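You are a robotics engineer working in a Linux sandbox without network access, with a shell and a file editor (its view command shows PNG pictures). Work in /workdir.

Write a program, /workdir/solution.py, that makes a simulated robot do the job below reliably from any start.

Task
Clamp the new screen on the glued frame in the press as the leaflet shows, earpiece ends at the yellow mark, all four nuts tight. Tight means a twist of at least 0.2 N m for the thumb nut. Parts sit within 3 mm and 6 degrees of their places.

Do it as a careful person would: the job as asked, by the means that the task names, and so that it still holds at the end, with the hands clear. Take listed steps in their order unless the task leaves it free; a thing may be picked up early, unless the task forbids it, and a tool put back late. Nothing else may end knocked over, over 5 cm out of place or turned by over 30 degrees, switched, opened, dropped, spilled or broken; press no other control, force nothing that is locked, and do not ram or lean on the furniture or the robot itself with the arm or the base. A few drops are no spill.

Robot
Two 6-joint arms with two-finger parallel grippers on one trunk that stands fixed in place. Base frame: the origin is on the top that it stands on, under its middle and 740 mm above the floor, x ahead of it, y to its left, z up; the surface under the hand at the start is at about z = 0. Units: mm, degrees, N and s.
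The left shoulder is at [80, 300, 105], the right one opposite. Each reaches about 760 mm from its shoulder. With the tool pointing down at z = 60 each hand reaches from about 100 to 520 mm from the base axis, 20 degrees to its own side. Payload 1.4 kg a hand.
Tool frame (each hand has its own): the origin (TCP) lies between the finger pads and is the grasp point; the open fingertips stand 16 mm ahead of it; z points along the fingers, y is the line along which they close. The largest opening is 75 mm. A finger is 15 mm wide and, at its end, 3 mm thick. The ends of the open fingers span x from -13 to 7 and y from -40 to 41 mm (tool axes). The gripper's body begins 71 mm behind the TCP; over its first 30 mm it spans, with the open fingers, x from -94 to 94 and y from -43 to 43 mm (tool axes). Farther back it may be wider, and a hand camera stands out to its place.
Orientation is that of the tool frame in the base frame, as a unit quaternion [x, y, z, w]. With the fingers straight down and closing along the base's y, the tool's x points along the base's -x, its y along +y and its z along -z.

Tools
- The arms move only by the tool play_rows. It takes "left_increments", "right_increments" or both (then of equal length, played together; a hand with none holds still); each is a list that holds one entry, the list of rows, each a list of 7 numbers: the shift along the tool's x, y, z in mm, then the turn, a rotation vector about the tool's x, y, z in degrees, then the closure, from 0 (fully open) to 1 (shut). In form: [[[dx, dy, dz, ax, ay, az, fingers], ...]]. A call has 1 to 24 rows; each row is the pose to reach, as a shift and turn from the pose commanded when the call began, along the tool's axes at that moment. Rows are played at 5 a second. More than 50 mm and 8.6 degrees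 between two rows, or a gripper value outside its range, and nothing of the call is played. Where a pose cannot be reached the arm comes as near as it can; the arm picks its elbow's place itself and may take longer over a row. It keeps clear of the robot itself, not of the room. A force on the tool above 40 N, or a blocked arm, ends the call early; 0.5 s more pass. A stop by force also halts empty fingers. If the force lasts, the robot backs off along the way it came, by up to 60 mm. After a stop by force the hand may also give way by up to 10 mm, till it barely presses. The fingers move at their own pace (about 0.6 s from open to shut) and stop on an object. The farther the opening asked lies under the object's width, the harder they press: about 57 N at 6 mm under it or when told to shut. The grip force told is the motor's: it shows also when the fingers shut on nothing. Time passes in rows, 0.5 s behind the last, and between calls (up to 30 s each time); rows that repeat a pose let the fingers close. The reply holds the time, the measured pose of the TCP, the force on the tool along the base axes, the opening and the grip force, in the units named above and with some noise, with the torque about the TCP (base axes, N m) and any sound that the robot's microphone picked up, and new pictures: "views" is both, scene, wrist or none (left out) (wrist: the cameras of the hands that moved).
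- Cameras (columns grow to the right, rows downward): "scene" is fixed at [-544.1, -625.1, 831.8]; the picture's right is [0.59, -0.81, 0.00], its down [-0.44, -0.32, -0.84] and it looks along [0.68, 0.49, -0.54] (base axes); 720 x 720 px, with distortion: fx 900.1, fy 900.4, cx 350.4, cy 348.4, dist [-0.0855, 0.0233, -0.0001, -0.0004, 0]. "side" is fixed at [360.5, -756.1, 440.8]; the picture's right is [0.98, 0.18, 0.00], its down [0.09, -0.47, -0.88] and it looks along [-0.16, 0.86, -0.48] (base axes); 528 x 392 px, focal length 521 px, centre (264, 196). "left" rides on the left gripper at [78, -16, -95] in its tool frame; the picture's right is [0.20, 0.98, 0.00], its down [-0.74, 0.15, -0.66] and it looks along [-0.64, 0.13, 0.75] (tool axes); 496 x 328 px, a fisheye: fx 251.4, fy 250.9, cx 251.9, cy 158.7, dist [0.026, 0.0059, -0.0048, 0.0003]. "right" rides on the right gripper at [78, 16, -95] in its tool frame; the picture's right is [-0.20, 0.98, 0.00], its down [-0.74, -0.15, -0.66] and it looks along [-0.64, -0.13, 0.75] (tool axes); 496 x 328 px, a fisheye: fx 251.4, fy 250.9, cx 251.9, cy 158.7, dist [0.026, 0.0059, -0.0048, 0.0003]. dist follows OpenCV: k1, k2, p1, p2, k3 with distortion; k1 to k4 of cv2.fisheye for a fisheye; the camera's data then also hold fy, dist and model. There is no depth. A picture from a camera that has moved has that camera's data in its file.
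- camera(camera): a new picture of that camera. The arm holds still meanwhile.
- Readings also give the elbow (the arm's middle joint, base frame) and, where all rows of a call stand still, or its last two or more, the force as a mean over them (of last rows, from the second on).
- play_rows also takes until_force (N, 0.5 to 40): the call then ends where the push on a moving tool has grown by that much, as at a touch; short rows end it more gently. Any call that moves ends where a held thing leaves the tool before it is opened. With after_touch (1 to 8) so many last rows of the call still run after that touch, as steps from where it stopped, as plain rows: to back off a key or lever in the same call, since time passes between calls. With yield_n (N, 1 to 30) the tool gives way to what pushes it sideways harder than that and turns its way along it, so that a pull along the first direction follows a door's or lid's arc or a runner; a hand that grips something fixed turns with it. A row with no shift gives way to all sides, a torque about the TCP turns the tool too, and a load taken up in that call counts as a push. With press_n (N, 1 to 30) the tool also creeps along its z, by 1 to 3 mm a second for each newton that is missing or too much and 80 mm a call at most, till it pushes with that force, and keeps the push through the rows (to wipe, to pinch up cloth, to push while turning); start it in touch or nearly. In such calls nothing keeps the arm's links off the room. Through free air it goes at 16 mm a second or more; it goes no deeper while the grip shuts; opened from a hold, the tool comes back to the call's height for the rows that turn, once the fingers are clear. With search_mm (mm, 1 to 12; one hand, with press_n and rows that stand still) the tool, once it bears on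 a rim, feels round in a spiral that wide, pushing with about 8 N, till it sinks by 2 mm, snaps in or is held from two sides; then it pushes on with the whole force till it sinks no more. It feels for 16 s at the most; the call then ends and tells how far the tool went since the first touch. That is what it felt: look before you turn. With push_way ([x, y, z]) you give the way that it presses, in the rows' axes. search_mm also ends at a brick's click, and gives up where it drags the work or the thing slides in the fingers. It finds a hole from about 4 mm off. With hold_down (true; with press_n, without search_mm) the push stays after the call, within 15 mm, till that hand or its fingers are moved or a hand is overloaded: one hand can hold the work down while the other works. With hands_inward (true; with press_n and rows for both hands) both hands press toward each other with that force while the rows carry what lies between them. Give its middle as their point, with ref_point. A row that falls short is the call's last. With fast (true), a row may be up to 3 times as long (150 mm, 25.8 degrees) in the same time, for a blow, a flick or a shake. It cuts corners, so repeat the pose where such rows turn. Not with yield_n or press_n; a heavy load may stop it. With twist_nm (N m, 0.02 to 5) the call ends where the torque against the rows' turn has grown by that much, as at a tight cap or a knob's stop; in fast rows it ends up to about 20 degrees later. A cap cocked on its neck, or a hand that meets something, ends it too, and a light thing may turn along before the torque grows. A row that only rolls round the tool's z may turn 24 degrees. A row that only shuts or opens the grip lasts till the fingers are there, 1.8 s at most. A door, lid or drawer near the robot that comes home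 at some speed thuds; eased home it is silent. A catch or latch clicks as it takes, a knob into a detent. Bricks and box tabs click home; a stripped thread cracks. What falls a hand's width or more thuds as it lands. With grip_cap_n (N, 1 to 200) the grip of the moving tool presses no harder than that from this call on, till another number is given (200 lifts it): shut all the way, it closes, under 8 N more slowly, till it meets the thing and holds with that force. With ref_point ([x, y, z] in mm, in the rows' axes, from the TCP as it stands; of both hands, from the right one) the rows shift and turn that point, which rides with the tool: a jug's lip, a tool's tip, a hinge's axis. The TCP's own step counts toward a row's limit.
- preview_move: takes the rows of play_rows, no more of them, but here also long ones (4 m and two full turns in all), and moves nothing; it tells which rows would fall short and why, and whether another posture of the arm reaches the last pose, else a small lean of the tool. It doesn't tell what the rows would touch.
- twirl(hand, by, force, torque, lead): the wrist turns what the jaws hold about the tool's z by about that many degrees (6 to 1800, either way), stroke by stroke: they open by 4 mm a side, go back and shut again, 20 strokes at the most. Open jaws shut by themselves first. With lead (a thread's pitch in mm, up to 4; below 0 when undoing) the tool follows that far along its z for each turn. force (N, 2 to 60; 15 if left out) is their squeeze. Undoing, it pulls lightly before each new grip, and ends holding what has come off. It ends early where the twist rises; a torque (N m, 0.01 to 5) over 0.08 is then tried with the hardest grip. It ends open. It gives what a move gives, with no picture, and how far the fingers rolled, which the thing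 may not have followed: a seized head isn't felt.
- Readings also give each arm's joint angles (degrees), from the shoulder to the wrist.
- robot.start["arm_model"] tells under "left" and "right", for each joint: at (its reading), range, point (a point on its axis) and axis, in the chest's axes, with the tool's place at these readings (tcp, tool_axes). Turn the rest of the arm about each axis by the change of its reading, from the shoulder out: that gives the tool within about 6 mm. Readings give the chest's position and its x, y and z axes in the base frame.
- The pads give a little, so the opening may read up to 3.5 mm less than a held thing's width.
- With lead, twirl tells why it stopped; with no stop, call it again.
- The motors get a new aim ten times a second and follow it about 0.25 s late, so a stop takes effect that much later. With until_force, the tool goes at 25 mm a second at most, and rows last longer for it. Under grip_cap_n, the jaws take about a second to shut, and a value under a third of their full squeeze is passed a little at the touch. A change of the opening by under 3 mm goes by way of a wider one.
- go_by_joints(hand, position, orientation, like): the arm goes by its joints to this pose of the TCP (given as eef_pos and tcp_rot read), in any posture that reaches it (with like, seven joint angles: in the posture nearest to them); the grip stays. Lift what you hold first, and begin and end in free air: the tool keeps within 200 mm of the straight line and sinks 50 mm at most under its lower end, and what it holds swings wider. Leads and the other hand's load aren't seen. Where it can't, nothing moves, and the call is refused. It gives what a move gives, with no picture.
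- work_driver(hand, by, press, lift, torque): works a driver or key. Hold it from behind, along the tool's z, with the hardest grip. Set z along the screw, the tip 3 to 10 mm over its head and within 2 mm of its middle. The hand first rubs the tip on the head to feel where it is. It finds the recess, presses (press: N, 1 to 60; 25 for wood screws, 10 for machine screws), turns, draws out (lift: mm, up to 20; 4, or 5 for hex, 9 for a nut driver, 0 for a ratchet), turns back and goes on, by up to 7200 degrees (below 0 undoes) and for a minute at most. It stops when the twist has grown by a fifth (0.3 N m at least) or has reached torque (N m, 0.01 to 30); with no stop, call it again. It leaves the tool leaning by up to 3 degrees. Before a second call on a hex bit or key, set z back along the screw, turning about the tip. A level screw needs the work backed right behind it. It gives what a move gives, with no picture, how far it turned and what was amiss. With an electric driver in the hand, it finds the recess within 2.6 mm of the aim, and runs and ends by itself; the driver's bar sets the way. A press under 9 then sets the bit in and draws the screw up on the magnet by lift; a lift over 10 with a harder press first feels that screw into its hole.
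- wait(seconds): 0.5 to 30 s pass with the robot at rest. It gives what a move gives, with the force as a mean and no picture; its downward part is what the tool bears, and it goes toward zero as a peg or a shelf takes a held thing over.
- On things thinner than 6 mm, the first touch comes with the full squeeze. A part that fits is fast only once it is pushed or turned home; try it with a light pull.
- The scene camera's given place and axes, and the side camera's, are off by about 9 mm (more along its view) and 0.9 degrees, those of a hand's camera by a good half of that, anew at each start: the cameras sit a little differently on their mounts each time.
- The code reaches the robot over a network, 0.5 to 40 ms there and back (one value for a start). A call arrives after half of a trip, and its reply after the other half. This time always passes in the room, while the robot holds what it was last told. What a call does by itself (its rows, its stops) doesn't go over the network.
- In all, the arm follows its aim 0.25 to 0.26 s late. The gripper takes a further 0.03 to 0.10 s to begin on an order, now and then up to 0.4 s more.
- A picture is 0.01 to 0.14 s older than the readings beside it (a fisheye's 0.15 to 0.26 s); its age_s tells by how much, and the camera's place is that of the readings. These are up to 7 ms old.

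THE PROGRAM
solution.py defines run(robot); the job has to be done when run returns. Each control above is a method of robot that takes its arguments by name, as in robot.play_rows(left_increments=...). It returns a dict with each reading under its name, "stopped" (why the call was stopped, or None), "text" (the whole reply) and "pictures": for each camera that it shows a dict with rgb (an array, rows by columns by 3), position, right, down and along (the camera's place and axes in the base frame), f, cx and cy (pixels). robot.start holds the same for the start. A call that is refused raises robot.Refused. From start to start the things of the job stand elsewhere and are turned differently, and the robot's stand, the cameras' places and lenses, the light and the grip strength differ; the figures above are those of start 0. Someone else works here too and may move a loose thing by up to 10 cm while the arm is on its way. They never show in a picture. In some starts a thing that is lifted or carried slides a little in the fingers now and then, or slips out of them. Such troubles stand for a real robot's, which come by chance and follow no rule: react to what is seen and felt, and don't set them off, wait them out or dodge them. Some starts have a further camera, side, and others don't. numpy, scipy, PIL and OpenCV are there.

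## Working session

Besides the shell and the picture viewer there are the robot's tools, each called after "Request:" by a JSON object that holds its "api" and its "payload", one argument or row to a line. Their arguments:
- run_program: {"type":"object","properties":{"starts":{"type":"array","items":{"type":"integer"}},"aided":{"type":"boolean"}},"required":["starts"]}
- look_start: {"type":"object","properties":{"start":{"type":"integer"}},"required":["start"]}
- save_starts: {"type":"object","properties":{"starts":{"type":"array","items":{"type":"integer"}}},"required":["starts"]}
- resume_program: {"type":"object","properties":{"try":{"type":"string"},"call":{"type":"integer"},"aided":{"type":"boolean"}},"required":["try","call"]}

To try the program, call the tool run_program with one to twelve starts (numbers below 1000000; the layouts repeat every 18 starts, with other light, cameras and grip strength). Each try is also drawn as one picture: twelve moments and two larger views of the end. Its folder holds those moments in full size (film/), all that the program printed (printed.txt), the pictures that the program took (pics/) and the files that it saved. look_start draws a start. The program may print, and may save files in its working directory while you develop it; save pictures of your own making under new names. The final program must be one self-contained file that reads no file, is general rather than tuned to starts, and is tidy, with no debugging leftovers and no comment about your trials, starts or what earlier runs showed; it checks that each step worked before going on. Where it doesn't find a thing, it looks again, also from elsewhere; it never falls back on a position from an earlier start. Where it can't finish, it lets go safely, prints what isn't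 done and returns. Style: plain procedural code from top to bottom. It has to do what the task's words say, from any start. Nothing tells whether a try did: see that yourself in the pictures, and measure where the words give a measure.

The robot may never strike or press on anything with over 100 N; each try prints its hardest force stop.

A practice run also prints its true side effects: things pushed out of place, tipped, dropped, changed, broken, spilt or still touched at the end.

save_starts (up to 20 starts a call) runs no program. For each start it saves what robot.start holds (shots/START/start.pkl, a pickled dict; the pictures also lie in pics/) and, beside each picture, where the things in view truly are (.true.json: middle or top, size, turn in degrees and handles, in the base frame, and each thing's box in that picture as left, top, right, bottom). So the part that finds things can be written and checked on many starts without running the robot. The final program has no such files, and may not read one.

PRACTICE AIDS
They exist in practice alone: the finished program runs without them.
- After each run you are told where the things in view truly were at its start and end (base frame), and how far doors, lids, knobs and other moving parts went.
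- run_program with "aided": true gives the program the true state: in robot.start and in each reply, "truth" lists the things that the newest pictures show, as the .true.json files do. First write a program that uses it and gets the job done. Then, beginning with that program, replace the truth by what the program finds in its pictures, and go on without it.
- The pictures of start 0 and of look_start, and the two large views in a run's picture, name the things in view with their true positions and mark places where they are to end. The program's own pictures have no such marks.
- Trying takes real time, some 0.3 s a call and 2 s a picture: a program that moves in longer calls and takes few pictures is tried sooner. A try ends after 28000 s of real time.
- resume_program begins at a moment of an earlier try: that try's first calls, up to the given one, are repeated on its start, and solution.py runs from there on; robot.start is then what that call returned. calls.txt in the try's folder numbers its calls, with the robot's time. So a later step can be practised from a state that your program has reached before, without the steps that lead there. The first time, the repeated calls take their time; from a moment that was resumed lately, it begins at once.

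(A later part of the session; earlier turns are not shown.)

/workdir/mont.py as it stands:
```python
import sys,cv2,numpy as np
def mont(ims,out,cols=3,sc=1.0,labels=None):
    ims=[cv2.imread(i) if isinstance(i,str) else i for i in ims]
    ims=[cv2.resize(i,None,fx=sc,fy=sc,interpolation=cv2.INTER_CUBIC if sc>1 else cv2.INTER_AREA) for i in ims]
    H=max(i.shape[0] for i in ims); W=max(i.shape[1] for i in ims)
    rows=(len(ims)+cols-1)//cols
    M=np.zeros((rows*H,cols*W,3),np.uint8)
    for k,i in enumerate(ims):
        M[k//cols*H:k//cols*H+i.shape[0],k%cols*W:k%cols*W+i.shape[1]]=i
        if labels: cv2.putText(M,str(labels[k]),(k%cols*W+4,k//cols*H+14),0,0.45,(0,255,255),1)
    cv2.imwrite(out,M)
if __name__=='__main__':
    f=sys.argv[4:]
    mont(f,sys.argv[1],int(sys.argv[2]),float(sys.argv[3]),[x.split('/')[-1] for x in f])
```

```bash
cd /workdir && grep -n "rake" runs/030_start14/notes.txt; awk '/^rake/{f=1} f' runs/030_start14/notes.txt | cut -c1-220 | head -150
```

```text
127:rake stop peg [-233.35 -261.18   22.  ] ('left', array([11.25, -4.17,  0.  ]), (23.76411766565939))
189:rake stop peg [-234.54 -260.92   22.  ] ('left', array([11.26, -4.15,  0.  ]), (27.28773876593216))
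221:rake stop peg [-223.95 -278.91    5.69] None
rake stop peg [-233.35 -261.18   22.  ] ('left', array([11.25, -4.17,  0.  ]), (23.76411766565939))
  preview : row 16, 17 (row 16: the arm would meet the robot's body; short by 20.0 mm and 0.0 degrees; no clear posture reaches the l
  preview : row 15, 16 (row 15: the arm would meet the robot's body; short by 22.0 mm and 0.0 degrees; no clear posture reaches the l
  preview : row 15, 16 (row 15: the arm would meet the robot's body; short by 20.0 mm and 0.0 degrees; no clear posture reaches the l
  preview : row 15, 16 (row 15: the arm would meet the robot's body; short by 21.0 mm and 0.0 degrees; no clear posture reaches the l
  preview : row 19, 20 (row 19: the arm would meet the robot's body; short by 21.0 mm and 0.0 degrees; no clear posture reaches the l
  preview : row 18, 19 (row 18: the arm would meet the robot's body; short by 21.0 mm and 0.0 degrees; no clear posture reaches the l
  preview : row 18, 19 (row 18: the arm would meet the robot's body; short by 21.0 mm and 0.0 degrees; no clear posture reaches the l
  preview : row 18, 19 (row 18: the arm would meet the robot's body; short by 19.0 mm and 0.0 degrees; no clear posture reaches the l
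  travel right 0.25 3
  travel left 0.0 1
  bearings 100 107 [-0.02 -0.31 -0.41] [-0.28  0.37 -0.36]
  close fit [ 0.7  -1.08  0.  ] ((0.88), (1.0), (1.0))
  settle [-0.03 -0.44 -1.05] [-0.1  -0.    0.11 -0.14 -0.07  0.04]
  grip 16.7 [ 0.2 -0.4  1.1] 38 tilt 14.0 True 0.58
  held 168 178 0.8 [ 0.21  0.08 -0.46 -0.02 -0.08  0.24] slid 0.8 [ 0.27  0.06 -0.6  -0.05 -0.02  0.22] 
  bearings 92 103 [-1.19 -1.92 -0.23] [-0.51  0.12  0.04]
  travel left 0.25 3
  held 150 178 0.71 [-0.23  0.26  0.57 -0.23 -0.46  0.35] slid 0.71 [-0.42  0.32  0.96 -0.18 -0.64  0.39] 
  bearings 34 35 [ 1.18 -2.36 -0.23] [-0.25  0.31 -0.13]
  settle [ -9.15   4.53 -10.89] [-0.57  0.57  1.06 -0.16  1.53  0.09]
  settle [-9.06  5.2  -9.31] [-1.11  1.46  1.13  0.73  2.86  0.3 ]
  settle [-8.29  4.91 -9.31] [-1.55  2.46  1.14  1.68  2.86  0.46]
  shoved 7.54 0.0 [1.3 1.1 8.1]
  stop: None ["left hand out of reach, approached as far as the arm can: row 3 (row 3: the arm would meet the robot's body; short by 3.0 mm and 0.0 degrees)"]
SETBACK the left arm did not get through: out of reach
== call 219 t 440.2 08:04:19 cpu 91
  held 48 180 0.2 [ 1.1  -0.03  0.29 -0.2  -0.32 -0.74] slid 0.8 [  1.9    0.09   1.21  -0.21 -28.08  -0.05] SLID
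  bearings 21 22 [ 1.18 -2.36 -0.23] [-0.25  0.31 -0.13]
  set down 0.56 [-240.  100.    5.] 1.0
  travel left 0.0 1
  held 152 166 0.83 [ 0.13  0.15  0.08 -0.2  -0.32  0.05] slid 0.83 [ 0.17  0.16  0.18 -0.19 -0.52  0.07] 
  bearings 16 16 [ 1.18 -2.36 -0.23] [-0.25  0.31 -0.13]
  settle [17.35 -7.66  4.54] [ 0.18  0.15  0.06  0.79 -0.02  0.5 ]
  settle [ 0.55 -2.76  0.  ] [ 0.16 -0.09  0.05  0.33  0.    0.04]
  settle [-0.19 -1.35  0.21] [ 0.1  -0.09 -0.01  0.3   0.04 -0.05]
  settle [-0.52 -0.15 -0.06] [-0.   -0.08 -0.    0.29  0.05 -0.08]
  bearings 27 28 [ 0.78 -0.85  0.31] [-0.17 -0.05 -0.02]
  close fit [-1.54  1.57  0.  ] ((0.87), (0.98), (1.0))
  travel left 0.0 1
  bearings 16 16 [ 0.78 -0.85  0.31] [-0.17 -0.05 -0.02]
  bearings 43 43 [-0.28 -0.04 -0.21] [-0.01  0.06 -0.12]
  bearings 47 47 [-0.3  -0.02 -0.51] [ 0.07  0.05 -0.15]
  bearings 34 34 [ 0.22 -0.17  0.35] [ 0.04 -0.03 -0.1 ]
  bearings 159 174 [-0.59 -0.33 -0.21] [-0.05 -0.01 -0.11]
  bearings 138 157 [-0.35 -0.68  0.02] [-0.14 -0.02 -0.05]
  bearings 133 138 [-0.13 -0.45 -0.23] [-0.07  0.1  -0.1 ]
  bearings 71 71 [ 0.68 -0.56 -0.32] [ 0.28 -0.33  0.14]
  bearings 131 132 [ 0.87  0.25 -0.95] [-0.08 -0.38 -0.05]
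  bearings 180 206 [-0.43  0.06  0.45] [-0.12  0.24 -0.14]
  bearings 0 0 [-0.53 -0.32  0.18] [ 0.01 -0.    0.02]
  bearings 10 10 [-0.53 -0.32  0.18] [ 0.01 -0.    0.02]
  bearings 24 25 [-0.53 -0.32  0.18] [ 0.01 -0.    0.02]
  bearings 6 7 [-0.53 -0.32  0.18] [ 0.01 -0.    0.02]
  bearings 116 116 [-1.04  0.16 -0.73] [0.04 0.15 0.05]
  bearings 108 109 [-0.79  0.55 -0.78] [ 0.02  0.14 -0.01]
  bearings 76 76 [-0.95  0.4  -0.61] [0.02 0.13 0.13]
  bearings 28 28 [0.07 0.82 0.13] [-0.12  0.01  0.08]
  bearings 112 116 [ 0.6  -1.08 -0.27] [ 0.05 -0.26  0.05]
  bearings 157 184 [-0.13  0.13 -0.08] [-0.01  0.21  0.14]
  sits [-2.58 -2.1   0.31] [ 0.51 -1.39  0.01] 0.14 138 0.0
== call 279 t 550.0 08:05:46 cpu 107
rake stop peg [-234.54 -260.92   22.  ] ('left', array([11.26, -4.15,  0.  ]), (27.28773876593216))
  travel right 0.0 1
  bearings 114 119 [1.78 0.26 0.87] [ 0.05 -0.14  0.16]
  close fit [1.16 0.35 0.  ] ((0.89), (1.0), (1.0))
  travel right 0.0 1
  travel left 0.0 1
  bearings 56 58 [ 3.68  0.44 -0.14] [-0.21 -0.05 -0.03]
  close fit [0.04 1.68 0.  ] ((0.86), (1.0), (1.0))
  settle [ 0.75 -0.23 -0.25] [ 0.1   0.01  0.02 -0.07  0.07  0.07]
  grip 17.0 [-0.4  0.6  0.2] 38 tilt 7.0 True 0.03
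  held 66 171 0.32 [-1.43  0.45 -1.33 -0.1  -1.45 -0.61] slid 0.82 [ -1.16   0.2    1.89  -0.08 -18.12   0.18] SLID
  bearings 91 101 [ 2.92 -1.8  -0.37] [0.09 0.09 0.1 ]
  travel left 121.68 3
  held 153 168 0.81 [ 0.3   0.14 -0.62 -0.27 -2.61 -0.07] slid 0.82 [ 0.35  0.21  0.13 -0.19 -3.62  0.07] 
  bearings 70 77 [ 0.97  1.68 -0.3 ] [-0.06 -0.15 -0.01]
  settle [-1.51 -1.51  2.89] [-0.04 -0.04 -0.24  0.03  0.1   0.03]
  settle [-1.17 -0.21  0.87] [-0.07 -0.08 -0.24  0.03  0.2   0.06]
  shoved 0.77 0.0 [ 0.4  1.4 -0.7]
  set down 0.56 [-240.  100.    5.] 1.0
  travel left 1.2 3
  held 100 161 0.46 [-0.98  0.33  1.05  0.07 -2.66 -1.17] slid 0.71 [  0.67   0.1    1.7   -0.28 -11.63   0.18] SLID
  bearings 27 27 [ 0.43 -0.84 -0.44] [ 0.16 -0.21 -0.13]
  settle [-0.52  2.08  0.88] [-0.06 -0.05 -0.22  0.43  0.13  0.03]
  settle [-0.34  0.85  0.41] [-0.07 -0.11 -0.17  0.47  0.11  0.02]
  settle [-0.01  0.09 -0.69] [-0.06 -0.03 -0.16  0.43  0.12  0.03]
  bearings 24 24 [ 0.43 -0.84 -0.44] [ 0.16 -0.21 -0.13]
  close fit [0.5  0.04 0.  ] ((0.91), (0.98), (1.0))
  travel left 0.0 1
  travel right 0.0 1
  bearings 102 111 [1.97 0.56 1.41] [ 0.09 -0.41  0.21]
  close fit [-1.61 -0.21 -0.31] ((0.88), (1.0), (0.01))
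== call 321 t 660.9 08:07:16 cpu 134
rake stop peg [-223.95 -278.91    5.69] None
shove stop peg right [-223.95 -278.91    5.69] [-47.26  88.13   0.  ] 19.02
  travel right 0.0 1
  bearings 30 30 [0.24 0.68 0.57] [-0.37  0.01  0.21]
  close fit [0.55 0.55 0.25] ((0.88), (1.0), (0.0))
  travel right 0.0 1
  settle [-0.62 -0.3  -1.85] [ 0.07  0.06  0.15 -0.18  0.01  0.04]
  settle [-0.33 -0.3  -0.76] [ 0.08  0.12  0.21 -0.25  0.01  0.04]
  shoved 2.27 0.0 [ 0.5  0.4 -0.3]
  bearings 40 43 [ 2.24  2.32 -0.37] [-0.25 -0.38  0.03]
  close fit [ -4.44  -4.51 -16.44] ((0.82), (1.0), (0.01))
== call 336 t 725.7 08:09:04 cpu 188
stop peg right [-273.83 -196.64    5.56] 0.01 False 18.8
  travel right 172.67 3
  bearings 96 112 [ 0.74  2.76 -0.04] [ 0.25  0.23 -0.16]
  close fit [ 1.17 -2.03  0.35] ((0.88), (1.0), (-0.01))
  settle [-0.04  0.29  0.43] [ 0.11  0.05  0.21 -0.25  0.03  0.01]
  grip 10.8 [-0.3  0.5 -0.1] 32.0 tilt nan False 17.56
  held 36 36 0.83 [-0.91  0.06 -0.27  0.    0.1  -0.02] slid 0.81 [-1.3   0.    0.17  0.    0.47 -0.03] 
  bearings 97 111 [0.39 2.59 0.01] [ 0.25  0.13 -0.16]
  set down 5.02 [ -60. -150.   14.] 0.0
  travel right 151.5 3
  held 37 37 0.81 [-0.03  0.01  0.01  0.    0.1  -0.05] slid 0.82 [-0.22 -0.02  0.22  0.    0.55 -0.05] 
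  bearings 87 99 [-0.42 -0.85 -0.31] [0.   0.01 0.06]
  settle [ 0.89 -0.74  0.24] [-0.1   0.09  0.15 -0.21 -0.02 -0.16]
  settle [0.96 0.03 0.14] [-0.12  0.11  0.1  -0.22  0.   -0.14]
  bearings 92 103 [ 0.04 -0.34 -0.38] [-0.03 -0.07 -0.26]
  close fit [-1.23 -0.76  0.35] ((0.87), (1.0), (-0.03))
== call 357 t 810.7 08:10:50 cpu 235
stop peg left [ -61.23 -150.76   14.35] -0.03 True 5.02
  travel right 0.0 1
  travel left 0.5 3
  bearings 107 118 [-0.11  0.4   0.52] [-0.1  -0.11  0.  ]
  close fit [ 0.98 -0.15 -0.85] ((0.83), (1.0), (-0.03))
  settle [-1.21  1.17 -3.28] [-0.04  0.11  0.09 -0.   -0.02  0.01]
  settle [-0.93  0.6  -0.35] [-0.09  0.08  0.13  0.05 -0.07 -0.05]
  grip 10.5 [ 0.7 -1.2  0.9] 32.0 tilt 48.0 True 4.7
  held 46 70 0.53 [ 0.5   0.13 -0.18  0.01 -0.21  0.03] slid 0.81 [-2.67  0.1   2.6  -0.02  3.19  0.  ] SLID
  bearings 94 109 [ 0.93 -1.55 -1.06] [-0.19  0.03  0.09]
  goal [-35.5  52.   36. ] 2.7
  travel left 0.8 3
  held 60 60 0.91 [ 0.89  0.43 -0.37 -0.01 -0.55  0.06] slid 0.94 [ 2.16  0.25 -2.1   0.01 -1.32  0.05] 
  bearings 216 226 [0.3  0.06 0.18] [-0.08  0.17 -0.22]
  settle [ -1.15  -0.78 -21.22] [ 0.76  1.65  0.89 -2.79  2.86  0.53]
  settle [ 0.26  2.01 13.71] [ 0.39  0.32  0.56 -0.6   1.17  0.49]
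  settle [0.02 1.4  8.95] [ 0.04 -0.23  0.32  0.9  -0.25 -0.02]
  held 58 59 0.91 [ 0.29  0.33 -0.43 -0.01 -0.42  0.05] slid 0.94 [ 0.87  0.27 -1.24  0.01 -0.85  0.06] 
  bearings 179 186 [-0.58  0.66  0.  ] [-0.24  0.13 -0.01]
  rehearsed [ 1.32 -1.25  0.86]
  poke [0. 0. 0.] [ 1.61 -1.06 -3.45] [-1.06  1.   -0.69] [ 0.9 -2.8  1.4]
  pushed 6.96 [-0.6  0.5  1.9]
  pushed 6.43 [ 1.  -1.   3.9]
  poke [0. 0. 0.] [ 1.22 -1.55 -3.37] [-2.02  1.63 -0.69] [ 1.7 -2.1  2.7]
  pushed 6.67 [0.2 0.  1.3]
  pushed 6.42 [-0.1 -1.2  4.3]
  poke [0. 0. 0.] [ 0.6  -1.51 -3.45] [-2.75  2.57 -0.69] [ 0.9 -2.4  3.3]
```

```bash
cd /workdir && awk '/^== call 357/{f=1} f' runs/030_start14/notes.txt | grep -v "bearings" | cut -c1-220 | head -150
```

```text
== call 357 t 810.7 08:10:50 cpu 235
stop peg left [ -61.23 -150.76   14.35] -0.03 True 5.02
  travel right 0.0 1
  travel left 0.5 3
  close fit [ 0.98 -0.15 -0.85] ((0.83), (1.0), (-0.03))
  settle [-1.21  1.17 -3.28] [-0.04  0.11  0.09 -0.   -0.02  0.01]
  settle [-0.93  0.6  -0.35] [-0.09  0.08  0.13  0.05 -0.07 -0.05]
  grip 10.5 [ 0.7 -1.2  0.9] 32.0 tilt 48.0 True 4.7
  held 46 70 0.53 [ 0.5   0.13 -0.18  0.01 -0.21  0.03] slid 0.81 [-2.67  0.1   2.6  -0.02  3.19  0.  ] SLID
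  goal [-35.5  52.   36. ] 2.7
  travel left 0.8 3
  held 60 60 0.91 [ 0.89  0.43 -0.37 -0.01 -0.55  0.06] slid 0.94 [ 2.16  0.25 -2.1   0.01 -1.32  0.05] 
  settle [ -1.15  -0.78 -21.22] [ 0.76  1.65  0.89 -2.79  2.86  0.53]
  settle [ 0.26  2.01 13.71] [ 0.39  0.32  0.56 -0.6   1.17  0.49]
  settle [0.02 1.4  8.95] [ 0.04 -0.23  0.32  0.9  -0.25 -0.02]
  held 58 59 0.91 [ 0.29  0.33 -0.43 -0.01 -0.42  0.05] slid 0.94 [ 0.87  0.27 -1.24  0.01 -0.85  0.06] 
  rehearsed [ 1.32 -1.25  0.86]
  poke [0. 0. 0.] [ 1.61 -1.06 -3.45] [-1.06  1.   -0.69] [ 0.9 -2.8  1.4]
  pushed 6.96 [-0.6  0.5  1.9]
  pushed 6.43 [ 1.  -1.   3.9]
  poke [0. 0. 0.] [ 1.22 -1.55 -3.37] [-2.02  1.63 -0.69] [ 1.7 -2.1  2.7]
  pushed 6.67 [0.2 0.  1.3]
  pushed 6.42 [-0.1 -1.2  4.3]
  poke [0. 0. 0.] [ 0.6  -1.51 -3.45] [-2.75  2.57 -0.69] [ 0.9 -2.4  3.3]
  pushed 6.76 [-0.7 -0.8  2.3]
  pushed 6.28 [-0.7  0.1  3.2]
  poke [0. 0. 0.] [ 0.76 -1.38 -3.56] [-3.11  3.47 -0.69] [ 1.1 -3.   3. ]
  pushed 6.9 [-0.6 -1.9  3.7]
  pushed 6.37 [-0.3 -1.3  5. ]
  poke [0. 0. 0.] [ 1.03 -1.21 -3.03] [-3.57  4.3  -0.69] [ 1.9 -3.5  1.3]
  pushed 6.9 [0.  0.3 2.2]
  pushed 6.47 [-0.5 -0.6  3.8]
  held 61 61 0.91 [ 0.26  0.31 -0.36  0.   -0.36  0.05] slid 0.93 [ 0.47  0.28 -0.62  0.01 -1.48  0.05] 
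  rehearsed [ 0.48 -1.34  2.5 ]
  poke [0. 0. 0.] [ 0.89 -1.43 -2.86] [-4.58  6.1  -2.69] [ 0.3 -3.3  3.1]
  pushed 7.09 [-0.7  1.1  3.4]
  pushed 6.85 [-0.7  0.3  3.7]
  poke [0. 0. 0.] [ 1.09 -1.41 -3.26] [-5.12  6.95 -2.69] [ 1.1 -3.4  2.8]
  pushed 7.17 [-0.2 -0.9  2.3]
  pushed 6.96 [ 0.1 -0.6  2.6]
  poke [0. 0. 0.] [ 0.71 -1.56 -3.22] [-5.77  7.8  -2.69] [ 1.2 -3.7  3.6]
  pushed 7.32 [-0.6  0.5  2.7]
  pushed 6.93 [ 0.1 -0.1  4.8]
  poke [0.  0.2 0. ] [ 0.88 -1.84 -2.3 ] [-6.2   8.74 -2.69] [ 1.9 -4.4  2.2]
  pushed 7.22 [-1.3  0.1  3.1]
  pushed 7.08 [-0.5 -0.6  3.5]
  poke [0.  0.2 0. ] [ 1.01 -1.98 -2.42] [-6.73  9.94 -2.69] [ 2.3 -3.1  2.9]
  pushed 7.17 [-0.4 -0.2  1.6]
  pushed 6.86 [-1.2 -0.4  4.1]
  held 60 61 0.9 [ 0.2   0.28 -0.28  0.01 -0.2   0.05] slid 0.92 [ 0.25  0.28 -0.33  0.01 -1.17  0.05] 
  rehearsed [ 1.07 -1.56  4.16]
  poke [0.  0.2 0. ] [-0.1  -3.2  -3.32] [-8.18 12.54 -5.09] [ 2.3 -3.7  3.1]
  pushed 7.64 [-0.5 -0.9  2.8]
  pushed 6.75 [-0.9 -0.5  3.8]
  poke [0.  0.2 0. ] [-0.04 -3.12 -3.23] [-8.12 13.74 -5.09] [ 3.  -4.1  3.4]
  pushed 7.67 [-0.1 -0.3  2.8]
  pushed 6.98 [-0.8 -0.5  3.9]
  poke [0.  0.2 0. ] [ 0.14 -3.54 -3.36] [-8.1  14.94 -5.09] [ 3.5 -3.7  4.3]
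  pushed 7.53 [-0.9 -0.4  2.5]
  pushed 7.03 [-0.8  0.3  4.6]
  poke [0.  0.2 0. ] [ 1.4  -2.45 -2.64] [-8.19 16.14 -5.09] [ 2.7 -4.1  2.4]
  pushed 7.52 [-1.2 -2.   3. ]
  pushed 7.05 [-1.   0.1  4.3]
  poke [0.  0.2 0. ] [ 1.47 -2.92 -1.06] [-9.03 17.34 -5.09] [ 2.9 -5.8  3.7]
  held 63 63 0.93 [ 0.17  0.27 -0.22  0.01 -0.14  0.05] slid 0.95 [ 0.22  0.24 -0.3   0.02 -0.22  0.05] 
  rehearsed [ 1.4  -2.32  4.94]
  poke [0.  0.2 0. ] [ 0.89 -3.62 -2.66] [-11.03  20.56  -7.49] [ 3.5 -6.4  3.4]
  pushed 8.08 [-0.4 -0.2  2.5]
  pushed 7.52 [-0.2 -0.3  5. ]
  poke [0.  0.2 0. ] [ 0.99 -3.78 -0.2 ] [-11.56  21.76  -7.49] [ 3.8 -6.5  2.4]
  poke [0.  0.2 0. ] [-0.88 -4.46 -2.04] [-12.16  22.96  -7.49] [ 4.  -6.2  4.1]
  poke [0.  0.2 0. ] [-1.27 -4.68 -3.65] [-11.63  24.16  -7.49] [ 3.3 -6.   3.6]
  pushed 7.93 [-0.1 -1.   4.1]
  pushed 7.7 [-0.3 -0.3  4.6]
  poke [0.  0.2 0. ] [ 1.01 -3.61 -1.93] [-10.87  25.36  -7.49] [ 2.7 -6.   2.9]
  goal [-35.5  52.   36. ] 8.67
  travel left 0.5 3
  held 64 64 0.92 [ 0.17  0.23 -0.08  0.02 -0.12  0.06] slid 0.93 [ 0.44  0.19 -0.45  0.03 -0.33  0.06] 
  settle [  1.17  -1.14 -23.23] [ 1.2   1.87  1.03 -2.75  2.86  0.33]
  settle [  1.1   -1.16 -22.33] [ 2.47  2.86  2.14 -2.86  2.86  1.3 ]
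  settle [  0.6   -1.61 -21.55] [ 2.86  2.86  2.65 -2.86  2.86  1.31]
  held 65 65 0.91 [ 0.07  0.22 -0.01 -0.02  0.16  0.01] slid 0.93 [-0.26  0.28  0.48 -0.03  0.31  0.02] 
  stop: stopped in row 10 (left hand): the force on the tool passed its limit at 42 N (the readings are from after the stop); the commanded pose is now the measured one []
SETBACK the left arm did not get through: stopped in row 10 (left hand): the force on the tool passed its limit at 42 N (the readings are from after the stop); the commanded pose is now the measured one
== call 466 t 1060.7 08:16:10 cpu 238
  held 59 64 0.87 [-0.13  0.09  0.01  0.   -0.07  0.02] slid 0.89 [-0.3   0.12  0.25  0.   -0.38  0.02] 
  set down 1.75 [-100.    0.   30.] 1.0
  travel left 0.25 3
  held 60 64 0.84 [-0.04  0.11 -0.03  0.    0.1   0.02] slid 0.86 [-0.04  0.1  -0.04  0.    0.07  0.02] 
SETBACK something is in the way of the left hand
== call 472 t 1083.7 08:16:41 cpu 254
  held 59 64 0.86 [-0.08  0.    0.06  0.02  0.28  0.02] slid 0.88 [-0.72  0.11  0.98  0.01  0.59  0.03] 
  set down 2.22 [-100.    0.   30.] 1.0
  travel left 140.79 3
  held 62 63 0.85 [ 0.01  0.1  -0.02 -0.01 -0.07  0.  ] slid 0.86 [ 0.03  0.1  -0.05 -0.01 -0.15  0.01] 
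SETBACK something is in the way of the left hand
== call 478 t 1108.0 08:17:13 cpu 270
  held 58 62 0.89 [-0.13 -0.01  0.07 -0.    0.22 -0.  ] slid 0.89 [-0.69  0.08  0.85 -0.    0.43  0.01] 
  set down 3.15 [-100.    0.   30.] 1.0
  travel left 0.0 1
  held 59 63 0.84 [0.03 0.06 0.02 0.02 0.05 0.02] slid 0.85 [-0.6   0.15  0.91  0.01 -0.06  0.03] 
SETBACK something is in the way of the left hand
== call 484 t 1130.3 08:17:45 cpu 286
  held 60 62 0.89 [-0.05  0.01  0.02  0.01  0.08  0.01] slid 0.9 [-0.61  0.1   0.82  0.01  0.07  0.02] 
  set down 3.62 [-100.    0.   30.] 1.0
  travel left 139.5 3
  held 62 62 0.94 [-0.01  0.07 -0.01 -0.01  0.04 -0.  ] slid 0.94 [ 0.35  0.01 -0.51 -0.02  0.07 -0.01] 
SETBACK something is in the way of the left hand
== call 490 t 1154.8 08:18:18 cpu 302
  held 56 62 0.85 [-0.08  0.    0.05 -0.01 -0.01 -0.01] slid 0.88 [-0.64  0.09  0.83 -0.02 -0.02 -0.  ] 
  set down 3.84 [ -60. -150.   30.] 1.0
  travel left 0.5 3
  held 55 62 0.86 [-0.01  0.01  0.01 -0.    0.33  0.  ] slid 0.89 [-0.39  0.05  0.55 -0.    0.78  0.  ] 
SETBACK something is in the way of the left hand
  held 56 62 0.75 [-0.02  0.05 -0.06 -0.07 -0.1  -0.05] slid 0.77 [-0.09  0.03  0.   -0.04  1.   -0.03] 
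  set down 3.15 [-240.   20.   22.] 1.0
  preview ould fall short: row 10, 11, 12, 13, 14, 15, 16, 17, 18, 19 (row 10: the arm would meet the robot's body; short by 30.0 mm and 5.0 degrees;
  set down 3.91 [ -60. -150.   30.] 1.0
  travel left 0.0 1
  held 54 62 0.85 [ 0.04  0.04  0.03 -0.02 -0.11 -0.01] slid 0.88 [-0.62  0.13  0.95 -0.02 -0.3  -0.  ] 
  held 56 62 0.86 [-0.19 -0.16  0.16 -0.01  0.11 -0.03] slid 0.89 [-1.23 -0.01  1.6  -0.01  0.18 -0.01] 
  set down 3.15 [-240.   20.   22.] 1.0
  travel left 0.8 3
  held 62 62 0.91 [ 0.27  0.18 -0.17 -0.   -0.43  0.02] slid 0.91 [ 0.2   0.17 -0.06 -0.01 -0.88  0.02] 
  settle [-1.58 -5.12  9.85] [-0.14 -0.02  0.27 -0.23  0.3   0.12]
  settle [ 1.48 -1.03  1.18] [-0.21 -0.02 -0.17  0.05  0.03  0.08]
  settle [-0.08 -0.14 -0.15] [-0.26 -0.1  -0.12 -0.01 -0.02 -0.13]
  settle [-1.08  0.59 -0.83] [-0.28  0.25 -0.16  0.19  0.02  0.04]
  settle [ 0.32 -0.37  0.66] [-0.28 -0.19 -0.01 -0.21  0.04 -0.04]
  close fit [2.37 0.59 0.  ] ((0.98), (1.0), (1.0))
  travel left 0.0 1
```

```bash
cd /workdir && cat src/e_planning.py
```

```text
# ---------------------------------------------------------------- room for the gripper

# A finger at depths along the tool's z: its back edge (x) and its thickness. Its front face is at x = 5.5.
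FINGER_DEPTH = np.array([-62, -51, -47, -38, -21, -12, 0, 16.0])
FINGER_BACK = np.array([-98, -98, -80, -60, -40, -31, -20, -6.0])
FINGER_THICKNESS = np.array([26, 24.5, 22, 18, 11, 7.7, 5.7, 3.0])
MARGINS = (1.5, 4, 8)
HOVER = 45.0


def gripper_points(opening, arm):
    """Points on the gripper, its camera and its wrist, in tool axes."""
    points = []
    for depth in (16, 12, 7, 1, -5, -12, -19, -26, -33, -40, -46, -51, -62):
        back, thick = np.interp(depth, FINGER_DEPTH, FINGER_BACK), np.interp(depth, FINGER_DEPTH, FINGER_THICKNESS)
        for x in np.linspace(back, 5.5, int((5.5 - back) / 7) + 2):
            across = np.linspace(0, thick, int(thick / 7) + 2) if x in (back, 5.5) else (0, thick)
            points += [(x, side * (opening / 2 + y), depth) for y in across for side in (-1, 1)]
    points += [(x, y, z) for x in np.linspace(-98, 5, 9) for y in np.linspace(-56, 56, 9) for z in (-64, -100)]
    camera = apply(arm.mount, np.stack(np.meshgrid(*[[-13, 0, 13]] * 3), -1).reshape(-1, 3))
    stalk = np.linspace(arm.mount[:3, 3] + [0, 0, 2], [-15, 0, -108], 12)
    wrist = np.vstack([ring(radius, depth, (-44, 0), 12) for radius, depth in ((35, -125), (60, -150), (70, -200))])
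    return np.vstack([points, camera, stalk, wrist])


def foot_of(arm):
    return twist(arm.error[10:16]) @ arm.base @ shift(60, 300 * arm.side, 0)


def obstacle_maps(without=None):
    """Heights of all that stands in the way but one part, widened by each of the margins."""
    heights = table_map(without)
    for rise in range(0, 320, 8):
        edge = apply(TABLE.leaflet, [[-4, -212, rise], [-4, 212, rise]])
        raise_map(heights, np.vstack([edge, edge + [150, 0, 0]]), edge[0, 2] + 7)
    for arm in ARMS:
        raise_map(heights, apply(foot_of(arm), ring(32, 140)))
        raise_map(heights, apply(foot_of(arm), ring(62, 400, (-105, -300 * arm.side))))
    return [widened(heights, margin) for margin in MARGINS]


def crowding(poses, points, maps):
    """0 where the points have room all round, more where they have less, infinite where they would touch."""
    placed = apply(poses, points)
    remoteness = ramp(np.linalg.norm(points - [0, 0, 10], axis=1), 15, 90)
    cost = np.zeros(len(poses))
    for heights, margin, price in zip(maps, MARGINS, (np.inf, 2.0, 0.7)):
        cost[np.any(placed[..., 2] < height_at(heights, placed) + 2 * margin * remoteness, axis=1)] += price
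    return cost


def elbow_room(arm, joints, opening):
    """How much nearer the robot would let a gripper come to the arms' feet, the upper arms and the camera pole."""
    balls = np.array([[x, side * (opening / 2 + y), z, radius] for x, y, z, radius in ((-6, -3, -9, 46), (-12, 1, -62, 58)) for side in (-1, 1)]
                     + [[81, -19 * arm.side, -117, 44], [-59, 0, -74, 76], [-44, 0, -225, 60]])
    placed = apply(forward(arm, joints), balls[:, :3])
    gaps = [np.linalg.norm(np.maximum(np.abs(placed - [60, y, 0]) - [13, 84, 46], 0), axis=2) for y in (-300, 300)]
    shoulder = shift(60, 300 * arm.side, 0) @ turn('z', joints[:, 0]) @ shift(20, 0, 105) @ turn('y', joints[:, 1])
    for rod, length, radius in ((shoulder, UPPER_ARM, 20), (shift(74, -314 * arm.side, 105), UPPER_ARM, 20),
                                (shift(31, 0, 0) @ turn('y', -0.46), 450, 12)):
        local = apply(inverse(rod), placed)
        gaps.append(np.linalg.norm(local - np.clip(local[..., 2:], 0, length) * UP, axis=2) - radius)
    return (np.min(gaps, 0) - balls[:, 3]).min(1)


def pose_costs(arm, poses, opening, maps, rise):
    """How awkward it is for an arm to come straight down by rise to each of these poses; infinite where it cannot."""
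    joints, above, points = joints_for(arm, poses), joints_for(arm, shift(rise * UP) @ poses), gripper_points(opening, arm)
    room = np.minimum(joint_room(joints), joint_room(above) + 1)
    elbow = np.minimum(elbow_room(arm, joints, opening), elbow_room(arm, above, opening))
    cost = np.where((room > 1.5) & (elbow > -8), 4 * ramp(-room, -10, -1) ** 2, np.inf)
    cost += np.interp(elbow, (-8, 0, 6, 16), (20, 8, 2.5, 0))
    cost += ramp(np.linalg.norm(poses[:, :2, 3] - foot_of(arm)[:2, 3], axis=1), 350, 650) * 1.5
    for pose, price in arm.shunned:
        cost += price * np.exp(-(((poses - pose) / [0.3, 0.3, 0.3, 30]) ** 2).sum((1, 2)))
    usable = np.isfinite(cost)
    cost[usable] += crowding(poses[usable], points, maps)
    usable = np.isfinite(cost)
    sight = apply(poses[usable], np.linspace([[8, y, 8] for y in (-6, 0, 6)], [arm.mount[:3, 3]] * 3, 35).reshape(-1, 3))
    cost[usable] += 1.5 * np.any(sight[..., 2] < height_at(maps[0], sight), 1)
    return cost


# ---------------------------------------------------------------- choosing a grasp

FINGER_FACE = np.array([(x, 0, z) for z in np.arange(16, -12, -1.0)
                        for x in np.arange(5.5, np.interp(z, FINGER_DEPTH, FINGER_BACK), -1.0)])
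TILTS = (-34, -27, -20, -10, 0, 7, 14, 21, 28, 35, 40, 44, 48, 51)
TIP_HEIGHT = {PEG: 4.0, PAD: 1.0, FRAME: 0.5, SCREEN: -1.0, NUT: -1.0}   # of the fingertips over a part's underside, if not 2 mm
ENTRY = {PEG: 10, PAD: 24, FRAME: 18, SCREEN: 13, PLATE: 9, BAR: 26, SPACER: 16, NUT: 7}   # way from first touch to seat
HELD_BIAS = {PEG: 0.8, FRAME: -0.35, SCREEN: 0.3, PLATE: 1.2, SPACER: 0.5, NUT: 0.65}   # nearer to the camera than it looks


def pinch(yaw, tilt, half, tip):
    """Tool pose, from a body's middle, with the fingertips at a height over its underside and the pads centred on it."""
    face = apply(pointing(yaw, tilt), FINGER_FACE)
    lowest = face[:, 2].min()
    middle = face[face[:, 2] < lowest + min(2 * half - tip, 12)].mean(0)
    return shift(-middle[0], -middle[1], tip - half - lowest) @ pointing(yaw, tilt)


def turns_of(kind):
    """The turns about its z that leave a part looking the same."""
    return turn('z', np.radians(np.arange(0, 360, 10 if kind.round else 180 if kind.symmetric else 360)))


def upright(kind, pose):
    """The same pose, described with the part's z up where its two faces are alike."""
    return pose @ turn('y', np.pi) if pose[2, 2] < 0 and kind in (SPACER, BAR) else pose


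def top_grasps(kind, pose):
    """Grasps on a part that stands on its foot or leans."""
    poses, ways = pose @ turns_of(kind), []
    offsets = (0, -4.5, 4.5) if kind is PEG else (0,) if kind.round else (0, -8, 8, -16, 16, -24, 24) if kind is BAR else (0, -7, 7, -14, 14)
    rolls = (0,) if kind.round or pose[2, 2] > 0.998 else (0, -5, 5, -10, 10)
    for yaw, tilt, lift in product((90,) if kind.symmetric else (90, -90), TILTS, (0, 1.5, 3.5)):
        tip = TIP_HEIGHT.get(kind, 2.0) + lift
        grasp = pinch(yaw, tilt, kind.half, tip)
        ways += [(poses, turn('y', np.radians(roll)) @ shift(0, offset, 0) @ grasp,
                  ((tilt - 8) / 25) ** 2 + (offset / (2 if kind is PEG else 18)) ** 2 + 0.7 * lift + abs(roll) / 5, roll == 0)
                 for offset, roll in product(offsets, rolls)
                 if tip + kind.width / 2 * np.radians(abs(roll)) < 2 * kind.half - 2.5]
    return ways


def side_grasps(kind, pose):
    """Grasps on a round part that leans or lies on its side: the fingers close across it and lean along its axis."""
    heading, lean, ways = np.degrees(np.arctan2(pose[1, 2], pose[0, 2])), np.arccos(pose[2, 2]), []
    level = shift(pose[:3, 3]) @ turn('z', np.radians(heading)) @ turn('y', lean)
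    height = pose[2, 3] - apply(pose, kind.solid)[:, 2].min()
    # Which face is to be its top, and how near to that it is held; askew only so far that the jaws turn it back.
    holds = [(0, 0)] + [(0, 4.5)] * (kind is PEG) + [(np.pi, 0)] * (kind is SPACER)
    skews = [skew for skew in (0, -18, 18, -36, 36)
             if abs(np.sin(np.radians(skew))) * np.sin(lean) < 0.8 * kind.half / np.hypot(kind.half, kind.width / 2)]
    for (face, up), yaw, tilt, skew in product(holds, (0, 180), TILTS, skews):
        lying = level @ turn('y', face) @ turn('z', np.radians(yaw))
        tool = shift(pose[:3, 3] + up * pose[:3, 2]) @ pinch(heading + yaw + skew, tilt, height, max(1.5, height - 8))
        ways.append((lying[None], inverse(lying) @ tool, 1 + abs(skew) / 9 + up / 10 + 2 * (lean < 1), skew == 0))
    return ways


def grasps(part):
    """Ways to take a part, as (its possible poses, the tool's pose in the part's frame, a price, whether it is square).

    A grasp that is not square to the part is only good for bringing it to a spare place.
    """
    kind, pose = part.kind, upright(part.kind, part.pose)
    if kind is NUT and pose[2, 2] < -0.5:   # it lies on its back, and is to be turned over by way of its rim
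        over = turn('y', np.pi)
        return [(poses @ over, over @ grasp, *rest) for poses, grasp, *rest in top_grasps(kind, pose @ over)]
    ways = top_grasps(kind, pose) if pose[2, 2] > 0.5 or not kind.round else []
    return ways + side_grasps(kind, pose) if kind.round and pose[2, 2] < 0.9 else ways


def squared(kind, pose):
    """How a part that lay at this pose in the tool's frame lies once the jaws have lined it up."""
    across = pose[:3, :3].T @ [0, 1, 0]
    aim = unit(across * ([1, 1, 0] if kind.round else [1, 0, 0]))
    lined_up = pose @ twist([0, 0, 0, *np.cross(aim, across)])
    return shift(0, -lined_up[1, 3], 0) @ lined_up


def seat_costs(arm, kind, seats, grasp, maps):
    return pose_costs(arm, shift(1.5 * UP) @ seats @ grasp, kind.width + 7, maps, ENTRY[kind] + 16)


def best_seat(arm, kind, grasp, maps):
    """The cheapest place in the press for a part in this grasp, as (cost, goal, the part's pose there)."""
    goals = free_goals(kind)
    seats = np.array(goals)[:, None] @ turns_of(kind)
    costs = seat_costs(arm, kind, seats.reshape(-1, 4, 4), grasp, maps).reshape(len(goals), -1)
    if kind is NUT:   # it has to be turned clockwise from there
        costs = costs + sum((1 if steps < 6 else 0.2) * np.isinf(np.roll(costs, steps, 1)) for steps in range(1, 16))
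    best = np.unravel_index(np.argmin(costs), costs.shape)
    return costs[best], goals[best[0]], seats[best]


def cheapest(plans):
    return min((plan for plan in plans if plan and np.isfinite(plan.cost)), key=lambda plan: plan.cost, default=None)


def plan_pick(part, arms, maps, onward, direct):
    """The cheapest way to take a part, or None; onward(arm, grasp) is the cost of bringing it where it is to go."""
    ways, plans, best = [way for way in grasps(part) if way[3] or not direct], [], None
    tools, ends = np.vstack([way[0] @ way[1] for way in ways]), np.cumsum([len(way[0]) for way in ways])
    for arm in arms:
        detours = np.minimum(np.abs(joints_for(arm, shift(HOVER * UP) @ tools) - arm.joints).max(1), 0.4)
        for gap, narrow in ((20, 0), (10, 3), (5, 7)):
            opening = min(75, part.kind.width + gap)
            costs = np.split(pose_costs(arm, tools, opening, maps, 20) + 2 * detours + narrow, ends[:-1])
            plans += [Record(arm=arm, part=part, pose=poses[np.argmin(cost)], grasp=grasp, opening=opening,
                             direct=direct, cost=price + 0.7 * cost.min())
                      for (poses, grasp, price, square), cost in zip(ways, costs)
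                      if np.isfinite(cost.min()) and (square or not narrow)]
    for plan in sorted(plans, key=lambda plan: plan.cost):
        if best and plan.cost >= best.cost:
            break
        plan.cost += onward(plan.arm, inverse(squared(part.kind, inverse(plan.grasp))))
        best = cheapest([best, plan])
    return best


def plan_direct(part, arms, maps):
    return plan_pick(part, arms, maps, lambda arm, grasp: best_seat(arm, part.kind, grasp, maps)[0], True)


def spare_places(kind, maps):
    """Poses in which a part would lie with room around it, each with the cost of taking it on to the press."""
    grid = np.stack(np.meshgrid(np.arange(-240, 121, 10), np.arange(-330, 331, 10)), -1).reshape(-1, 2)
    clearance = sum(cv2.distanceTransform((maps[0] == level).astype(np.uint8), cv2.DIST_L2, 5) for level in (0, MAT_TOP))
    attitudes = [turn('z', heading) for heading in np.radians([0] if kind.round else [0, 45, 90, 135])]
    if kind in (PEG, NUT):
        attitudes += [turn('z', heading) @ turn('y', np.pi / 2) for heading in np.radians([135, 180, 225] if kind is PEG else [90, 270])]
    places = []
    for attitude in attitudes:
        spine = apply(attitude, np.outer(np.linspace(-0.5, 0.5, 12), [0, kind.length - kind.width, 0]))[:, :2]
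        room = height_at(clearance, grid[:, None] + spine).min(1) - kind.width / 2
        merit = np.where(room > 16, np.minimum(room, 45) - 0.1 * np.linalg.norm(grid - [-120, 0], axis=1), -np.inf)
        for _ in range(8 if kind.round and attitude[2, 2] > 0.5 else 4):
            if np.isfinite(merit.max()):
                spot = grid[np.argmax(merit)]
                merit[np.linalg.norm(grid - spot, axis=1) < 80] = -np.inf
                pose = shift(*spot, height_at(maps[0], spot) - apply(attitude, kind.solid)[:, 2].min()) @ attitude
                onward = plan_direct(Record(kind=kind, pose=pose), ARMS, maps)
                places += [(pose, onward.cost)] if onward else []
    return places


def best_rest(arm, kind, grasp, maps, places):
    """The cheapest spare place for a part in this grasp, as (cost, the part's pose there).

    A spacer or nut may be let go leaning, since it then drops onto its foot.
    """
    poses, prices = [], []
    for lean in (0, -15, 15, -30, 30, -42, 42) if kind is SPACER else (0, -10, 10) if kind is NUT else (0,):
        leaning = twist([0, 0, 0, *np.radians(lean) * grasp[:3, 1]])
        leaning = shift(0, 0, -apply(leaning, kind.solid)[:, 2].min() - kind.foot) @ leaning
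        for pose, onward in places:
            poses += list(pose @ (turns_of(kind) if kind.round else turn('z', np.array([0, np.pi]))) @ leaning)
            prices += [onward + abs(lean) / 15] * (len(poses) - len(prices))
    if not poses:
        return np.inf, None
    cost = prices + 0.7 * pose_costs(arm, np.array(poses) @ grasp, kind.width + 12, maps, 20)
    return cost.min(), poses[np.argmin(cost)]


def plan_move(part, arms):
    """Take a part straight to the press or, where that is awkward, first to a spare place. None if neither can be done."""
    maps = obstacle_maps(part)
    direct = plan_direct(part, arms, maps)
    worth = 10 if part.kind is PEG else 4   # a peg that is set down may topple or roll
    if direct and direct.cost < worth + 3.5:
        return direct
    places = spare_places(part.kind, maps)
    relay = plan_pick(part, arms, maps, lambda arm, grasp: worth + best_rest(arm, part.kind, grasp, maps, places)[0], False)
    return cheapest([direct, relay])


def finger_pushers(asides):
    """Tool poses in which the shut fingers push along x, with the lower edge of the pushing side at the origin."""
    attitudes = np.array([turn('y', np.radians(lean)) @ pointing(yaw, tilt)
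                          for lean, yaw, tilt in product((-10, 0, 10, 20), (90, -90), (-30, -15, 0, 20, 40))])
    tips = apply(attitudes, gripper_points(0, ARMS[0])[:60])
    lowest = tips[..., 2].min(1)
    pushing = np.where(tips[..., 2:] < lowest[:, None, None] + 10, tips, np.nan)
    attitudes = shift(-np.column_stack([np.nanmax(pushing[..., 0], 1), np.nanmean(pushing[..., 1], 1), lowest])) @ attitudes
    return np.vstack([shift(0, aside, 0) @ attitudes for aside in asides])


def plan_shove(part, arms, bar=None):
    """The cheapest way to push a part to where it can be taken, or None. A peg that stands is tipped over instead.

    It is pushed with the side of the shut fingers, or with the end of a clamp bar that lies at the pose bar in the hand.
    """
    kind, maps, floor, middle, plans = part.kind, obstacle_maps(part), floor_map(), part.pose[:3, 3], []
    rim, tipped = sample_line(outline(solid(part), middle + 1e4 * UP), 3)[0], kind is PEG and part.pose[2, 2] > 0.9
    if bar is None:
        pushers, opening, sole = finger_pushers((0, -5, 5) if tipped else (0,)), 0, np.zeros((0, 3))
    else:
        pushers = np.vstack([shift(-BAR.width / 2 - 3, end, BAR.half + 2) @ turns_of(BAR) for end in (-52, 52)]) @ inverse(bar)
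        opening, sole = BAR.width, apply(bar, patch(BAR.width / 2, BAR.length / 2, -BAR.half))
    angles = np.radians(np.arange(0, 360, 20 if tipped else 45 if kind.round else 90))
    for angle, length in product(angles, (12,) if tipped else (25, 50, 75, 100)):
        course = turn('z', heading_of(part.pose) + angle)
        way = course[:3, 0]
        under = height_at(maps[0], rim + np.outer(np.arange(0, 40 if tipped else length + 15, 3), way)[:, None])
        behind = middle + (((rim - middle) @ way).min() - 8) * way
        height = middle[2] - 2 if tipped else height_at(maps[2], behind) + 2
        if under.max() > under[0].max() or height > solid(part)[:, 2].max() - 3.5:
            continue
        starts = shift(*behind[:2], height) @ course @ pushers
        ends = shift((8 + length) * way) @ starts
        costs = np.array([pose_costs(arm, starts, opening, maps, 20) + pose_costs(arm, ends, opening, maps, 20) for arm in arms])
        costs += sum(crowding(starts + share * (ends - starts), sole, maps) / 4 for share in np.linspace(0, 1, 6))
        side, best = np.unravel_index(np.argmin(costs), costs.shape)
        if tipped:
            pose = shift(middle + PEG.foot * way - (PEG.foot - PEG.width / 2) * UP) @ course @ turn('y', np.pi / 2)
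        else:
            pose = resting_poses(kind, (middle + length * way)[:2], heading_of(part.pose), floor)[0][0]
        moved, onward = Record(kind=kind, pose=pose), None
        if np.isfinite(costs.min()):
            onward = plan_direct(moved, ARMS, maps) or kind.round and plan_pick(moved, ARMS, maps, lambda arm, grasp: 8, False)
        if 'TRACE' in globals(): print(way, length, costs.min(1), onward and (onward.arm.name, onward.cost))  #D
        if onward:
            plans.append(Record(arm=arms[side], part=part, start=starts[best], way=way, length=length, pose=pose,
                                cost=12 + length / 50 + costs.min() / 2 + onward.cost))
    return cheapest(plans)
```

```bash
cd /workdir && cat tr.py; python tr.py 030_start14 828 856 | cut -c1-230; cat dv.py | head -60
```

```text
from dv import *
import sys
# truth trace in the press between two times
d,t0,t1=sys.argv[1],float(sys.argv[2]),float(sys.argv[3]); L,P=getlog(d); o=origin(d); prev=None
for e in L:
    if e['tag']!='play' or not t0<=e['t']<=t1: continue
    s=''
    for t in e.get('truth') or []:
        c=(np.array(t['centre'])-o).round().astype(int)
        if abs(c[0])<80 and abs(c[1])<110 and ('peg' not in t['name'] or t['tilt'] or c[2]!=31) and not any(n in t['name'] for n in sys.argv[4:]): s+=f" {t['name'].split()[-1]}{c.tolist()}t{t['tilt']}".replace(', ',',')+('' if 'peg' in t['name'] else f"y{t['yaw']:.0f}")
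    print(round(e['t']),e['h'][0],e['T'][:3,3].round(1),round(e['w'],1),e['F'].round(),s if s!=prev else '='); prev=s
829 l [ -64.1 -145.9   44.6] 32.1 [-1.  1. -0.] 
831 l [ -64.1 -147.1   26.9] 32.1 [ 0. -1. -0.] =
833 l [ -64.4 -146.6   24. ] 32.1 [-1. -0.  0.] =
835 l [ -63.9 -146.6   24.1] 10.5 [ 1. -1.  1.] =
836 l [ -64.2 -145.    67.1] 10.5 [ 0. -0. -0.] =
837 l [ -64.1 -145.1   67.2] 10.5 [ 0. -0. -1.] =
842 l [-46.2  27.3 154.8] 10.5 [ 0. -1.  0.]  peg[-37,31,143]t20
845 l [-45.5  48.2  92.5] 10.5 [0. 0. 0.]  peg[-37,53,82]t2
846 l [-45.7  48.1  91.8] 10.5 [-1.  0.  1.] =
848 l [-44.1  47.7  89.5] 10.5 [-6.  2.  8.]  peg[-35,52,81]t3
851 l [-45.5  44.9  54.5] 10.5 [ 0.  0. -0.]  peg[-38,49,44]t3
853 l [-45.2  45.5  59.3] 10.5 [ 1. -1. -1.]  peg[-37,49,48]t3
854 l [-45.2  45.5  59.3] 10.5 [ 1. -0. -1.] =
from lib import *
import lib,glob,re,os
from mont import mont
from PIL import Image
KN={k.name:k for k in KINDS}
def readlog(d):
    L=[]
    with open(f'runs/{d}/log.pkl','rb') as f:
        while True:
            try: L.append(pickle.load(f))
            except Exception: break
    files=[f for f in sorted(glob.glob(f'runs/{d}/pics/*.png'),key=lambda f:int(os.path.basename(f).split('_')[0])) if re.search('_(left|right).png',f) and not os.path.basename(f).startswith('000_')]
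    P=[]
    for i,e in enumerate(L):
        if e['tag']=='pic': e['truth']=L[i-1].get('truth'); e['t']=L[i-1].get('t'); e['i']=i; P.append(e)
    if len(files)>len(P): files=files[-len(P):] if P and not np.array_equal(np.array(Image.open(files[0]))[100,100:140,:3],P[0]['sig']) else files
    for e,f in zip(P,files): e['file']=f; e['call']=int(os.path.basename(f).split('_')[0])
    return L,P
def view_of(e,state=None):
    restore(state or e['state']); arm=[a for a in ARMS if a.name==e['h']][0]; arm.joints=e['q']; arm.opening=e['w']
    return arm,make_view(arm,dict(e['pic'],rgb=np.array(Image.open(e['file']))[...,:3]))
def crop(v,c,half=(60,60),sc=4,draw=(),gain=1.0):
    M=np.array([[sc,0,-sc*(c[0]-half[0])],[0,sc,-sc*(c[1]-half[1])]],float)
    im=cv2.warpAffine(np.clip(255*(np.clip(v.rgb*gain,0,255)/255)**0.8,0,255).astype(np.uint8)[...,::-1].copy(),M,(2*half[0]*sc,2*half[1]*sc),flags=cv2.INTER_CUBIC)
    for pts,col in draw:
        for p in pixels(v,apply(inverse(v.camera),pts)):
            q=M@[*p,1]
            if np.abs(q).max()<5000: cv2.circle(im,(int(round(q[0])),int(round(q[1]))),1,col,-1)
    return im
def tcp_px(v,p=(0,0,16)): return pixels(v,apply(inverse(v.arm.mount),[p]))[0]
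def overlay(arm,v):
    d=[(np.vstack([ring(3,24,h,12) for h in HOLES]+[ring(3,STUD_TOP,s,12) for s in STUDS]),(0,255,0))]
    if arm.held:
        T=tool_pose(arm)@arm.held.pose; k=arm.held.kind
        d.append((sample_line(outline(apply(T,k.body),v.camera[:3,3]),2)[0],(255,255,0)))
        if k is PEG: d.append((apply(T,ring(2.5,-22,count=12)),(0,255,255)))
        for r,c in k.bores: d.append((apply(T,ring(r,k.half,c,12)),(0,255,255)))
    return d
def sheet(P,idx,half=(55,55),sc=3,cols=4,out='v/a.png',over=True,at=(0,0,16)):
    ims=[]
    for i in idx:
        arm,v=view_of(P[i]); ims.append(crop(v,tcp_px(v,at),half,sc,overlay(arm,v) if over else ()))
    mont(ims,out,cols,1,[f"{i} t{P[i]['t']:.0f}" for i in idx])
_c={}
def getlog(d):
    if d not in _c: _c[d]=readlog(d)
    return _c[d]
def pic_after(d,t,n=0):
    return [e for e in getlog(d)[1] if e['t']>t][n]
def origin(d):
    tr=getlog(d)[0][0]['truth']; pad=[t for t in tr if t['name']=='bed pad'][0]['centre']; return np.array([pad[0]-90,pad[1]-205,0])
def truth(d,e,name):
    return [((np.array(t['centre'])-origin(d)).round().astype(int).tolist(),t['tilt'],int(t['yaw'])) for t in e['truth'] or [] if name in t['name']]
class Sheet:
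    def __init__(s): s.ims=[]; s.lab=[]
    def add(s,d,t,p=None,n=0,half=(40,40),sc=4,name=None,over=False):
        e=pic_after(d,t,n); arm,v=view_of(e)
        c=tcp_px(v) if p is None else pixels(v,apply(inverse(v.camera),[p]))[0]
        s.ims.append(crop(v,c,half,sc,overlay(arm,v) if over else [(np.array([p],float),(0,255,0))] if p is not None else [])); s.lab.append(f"{d} t{e['t']:.0f}")
        if name: print(d,e['t'],truth(d,e,name))
```

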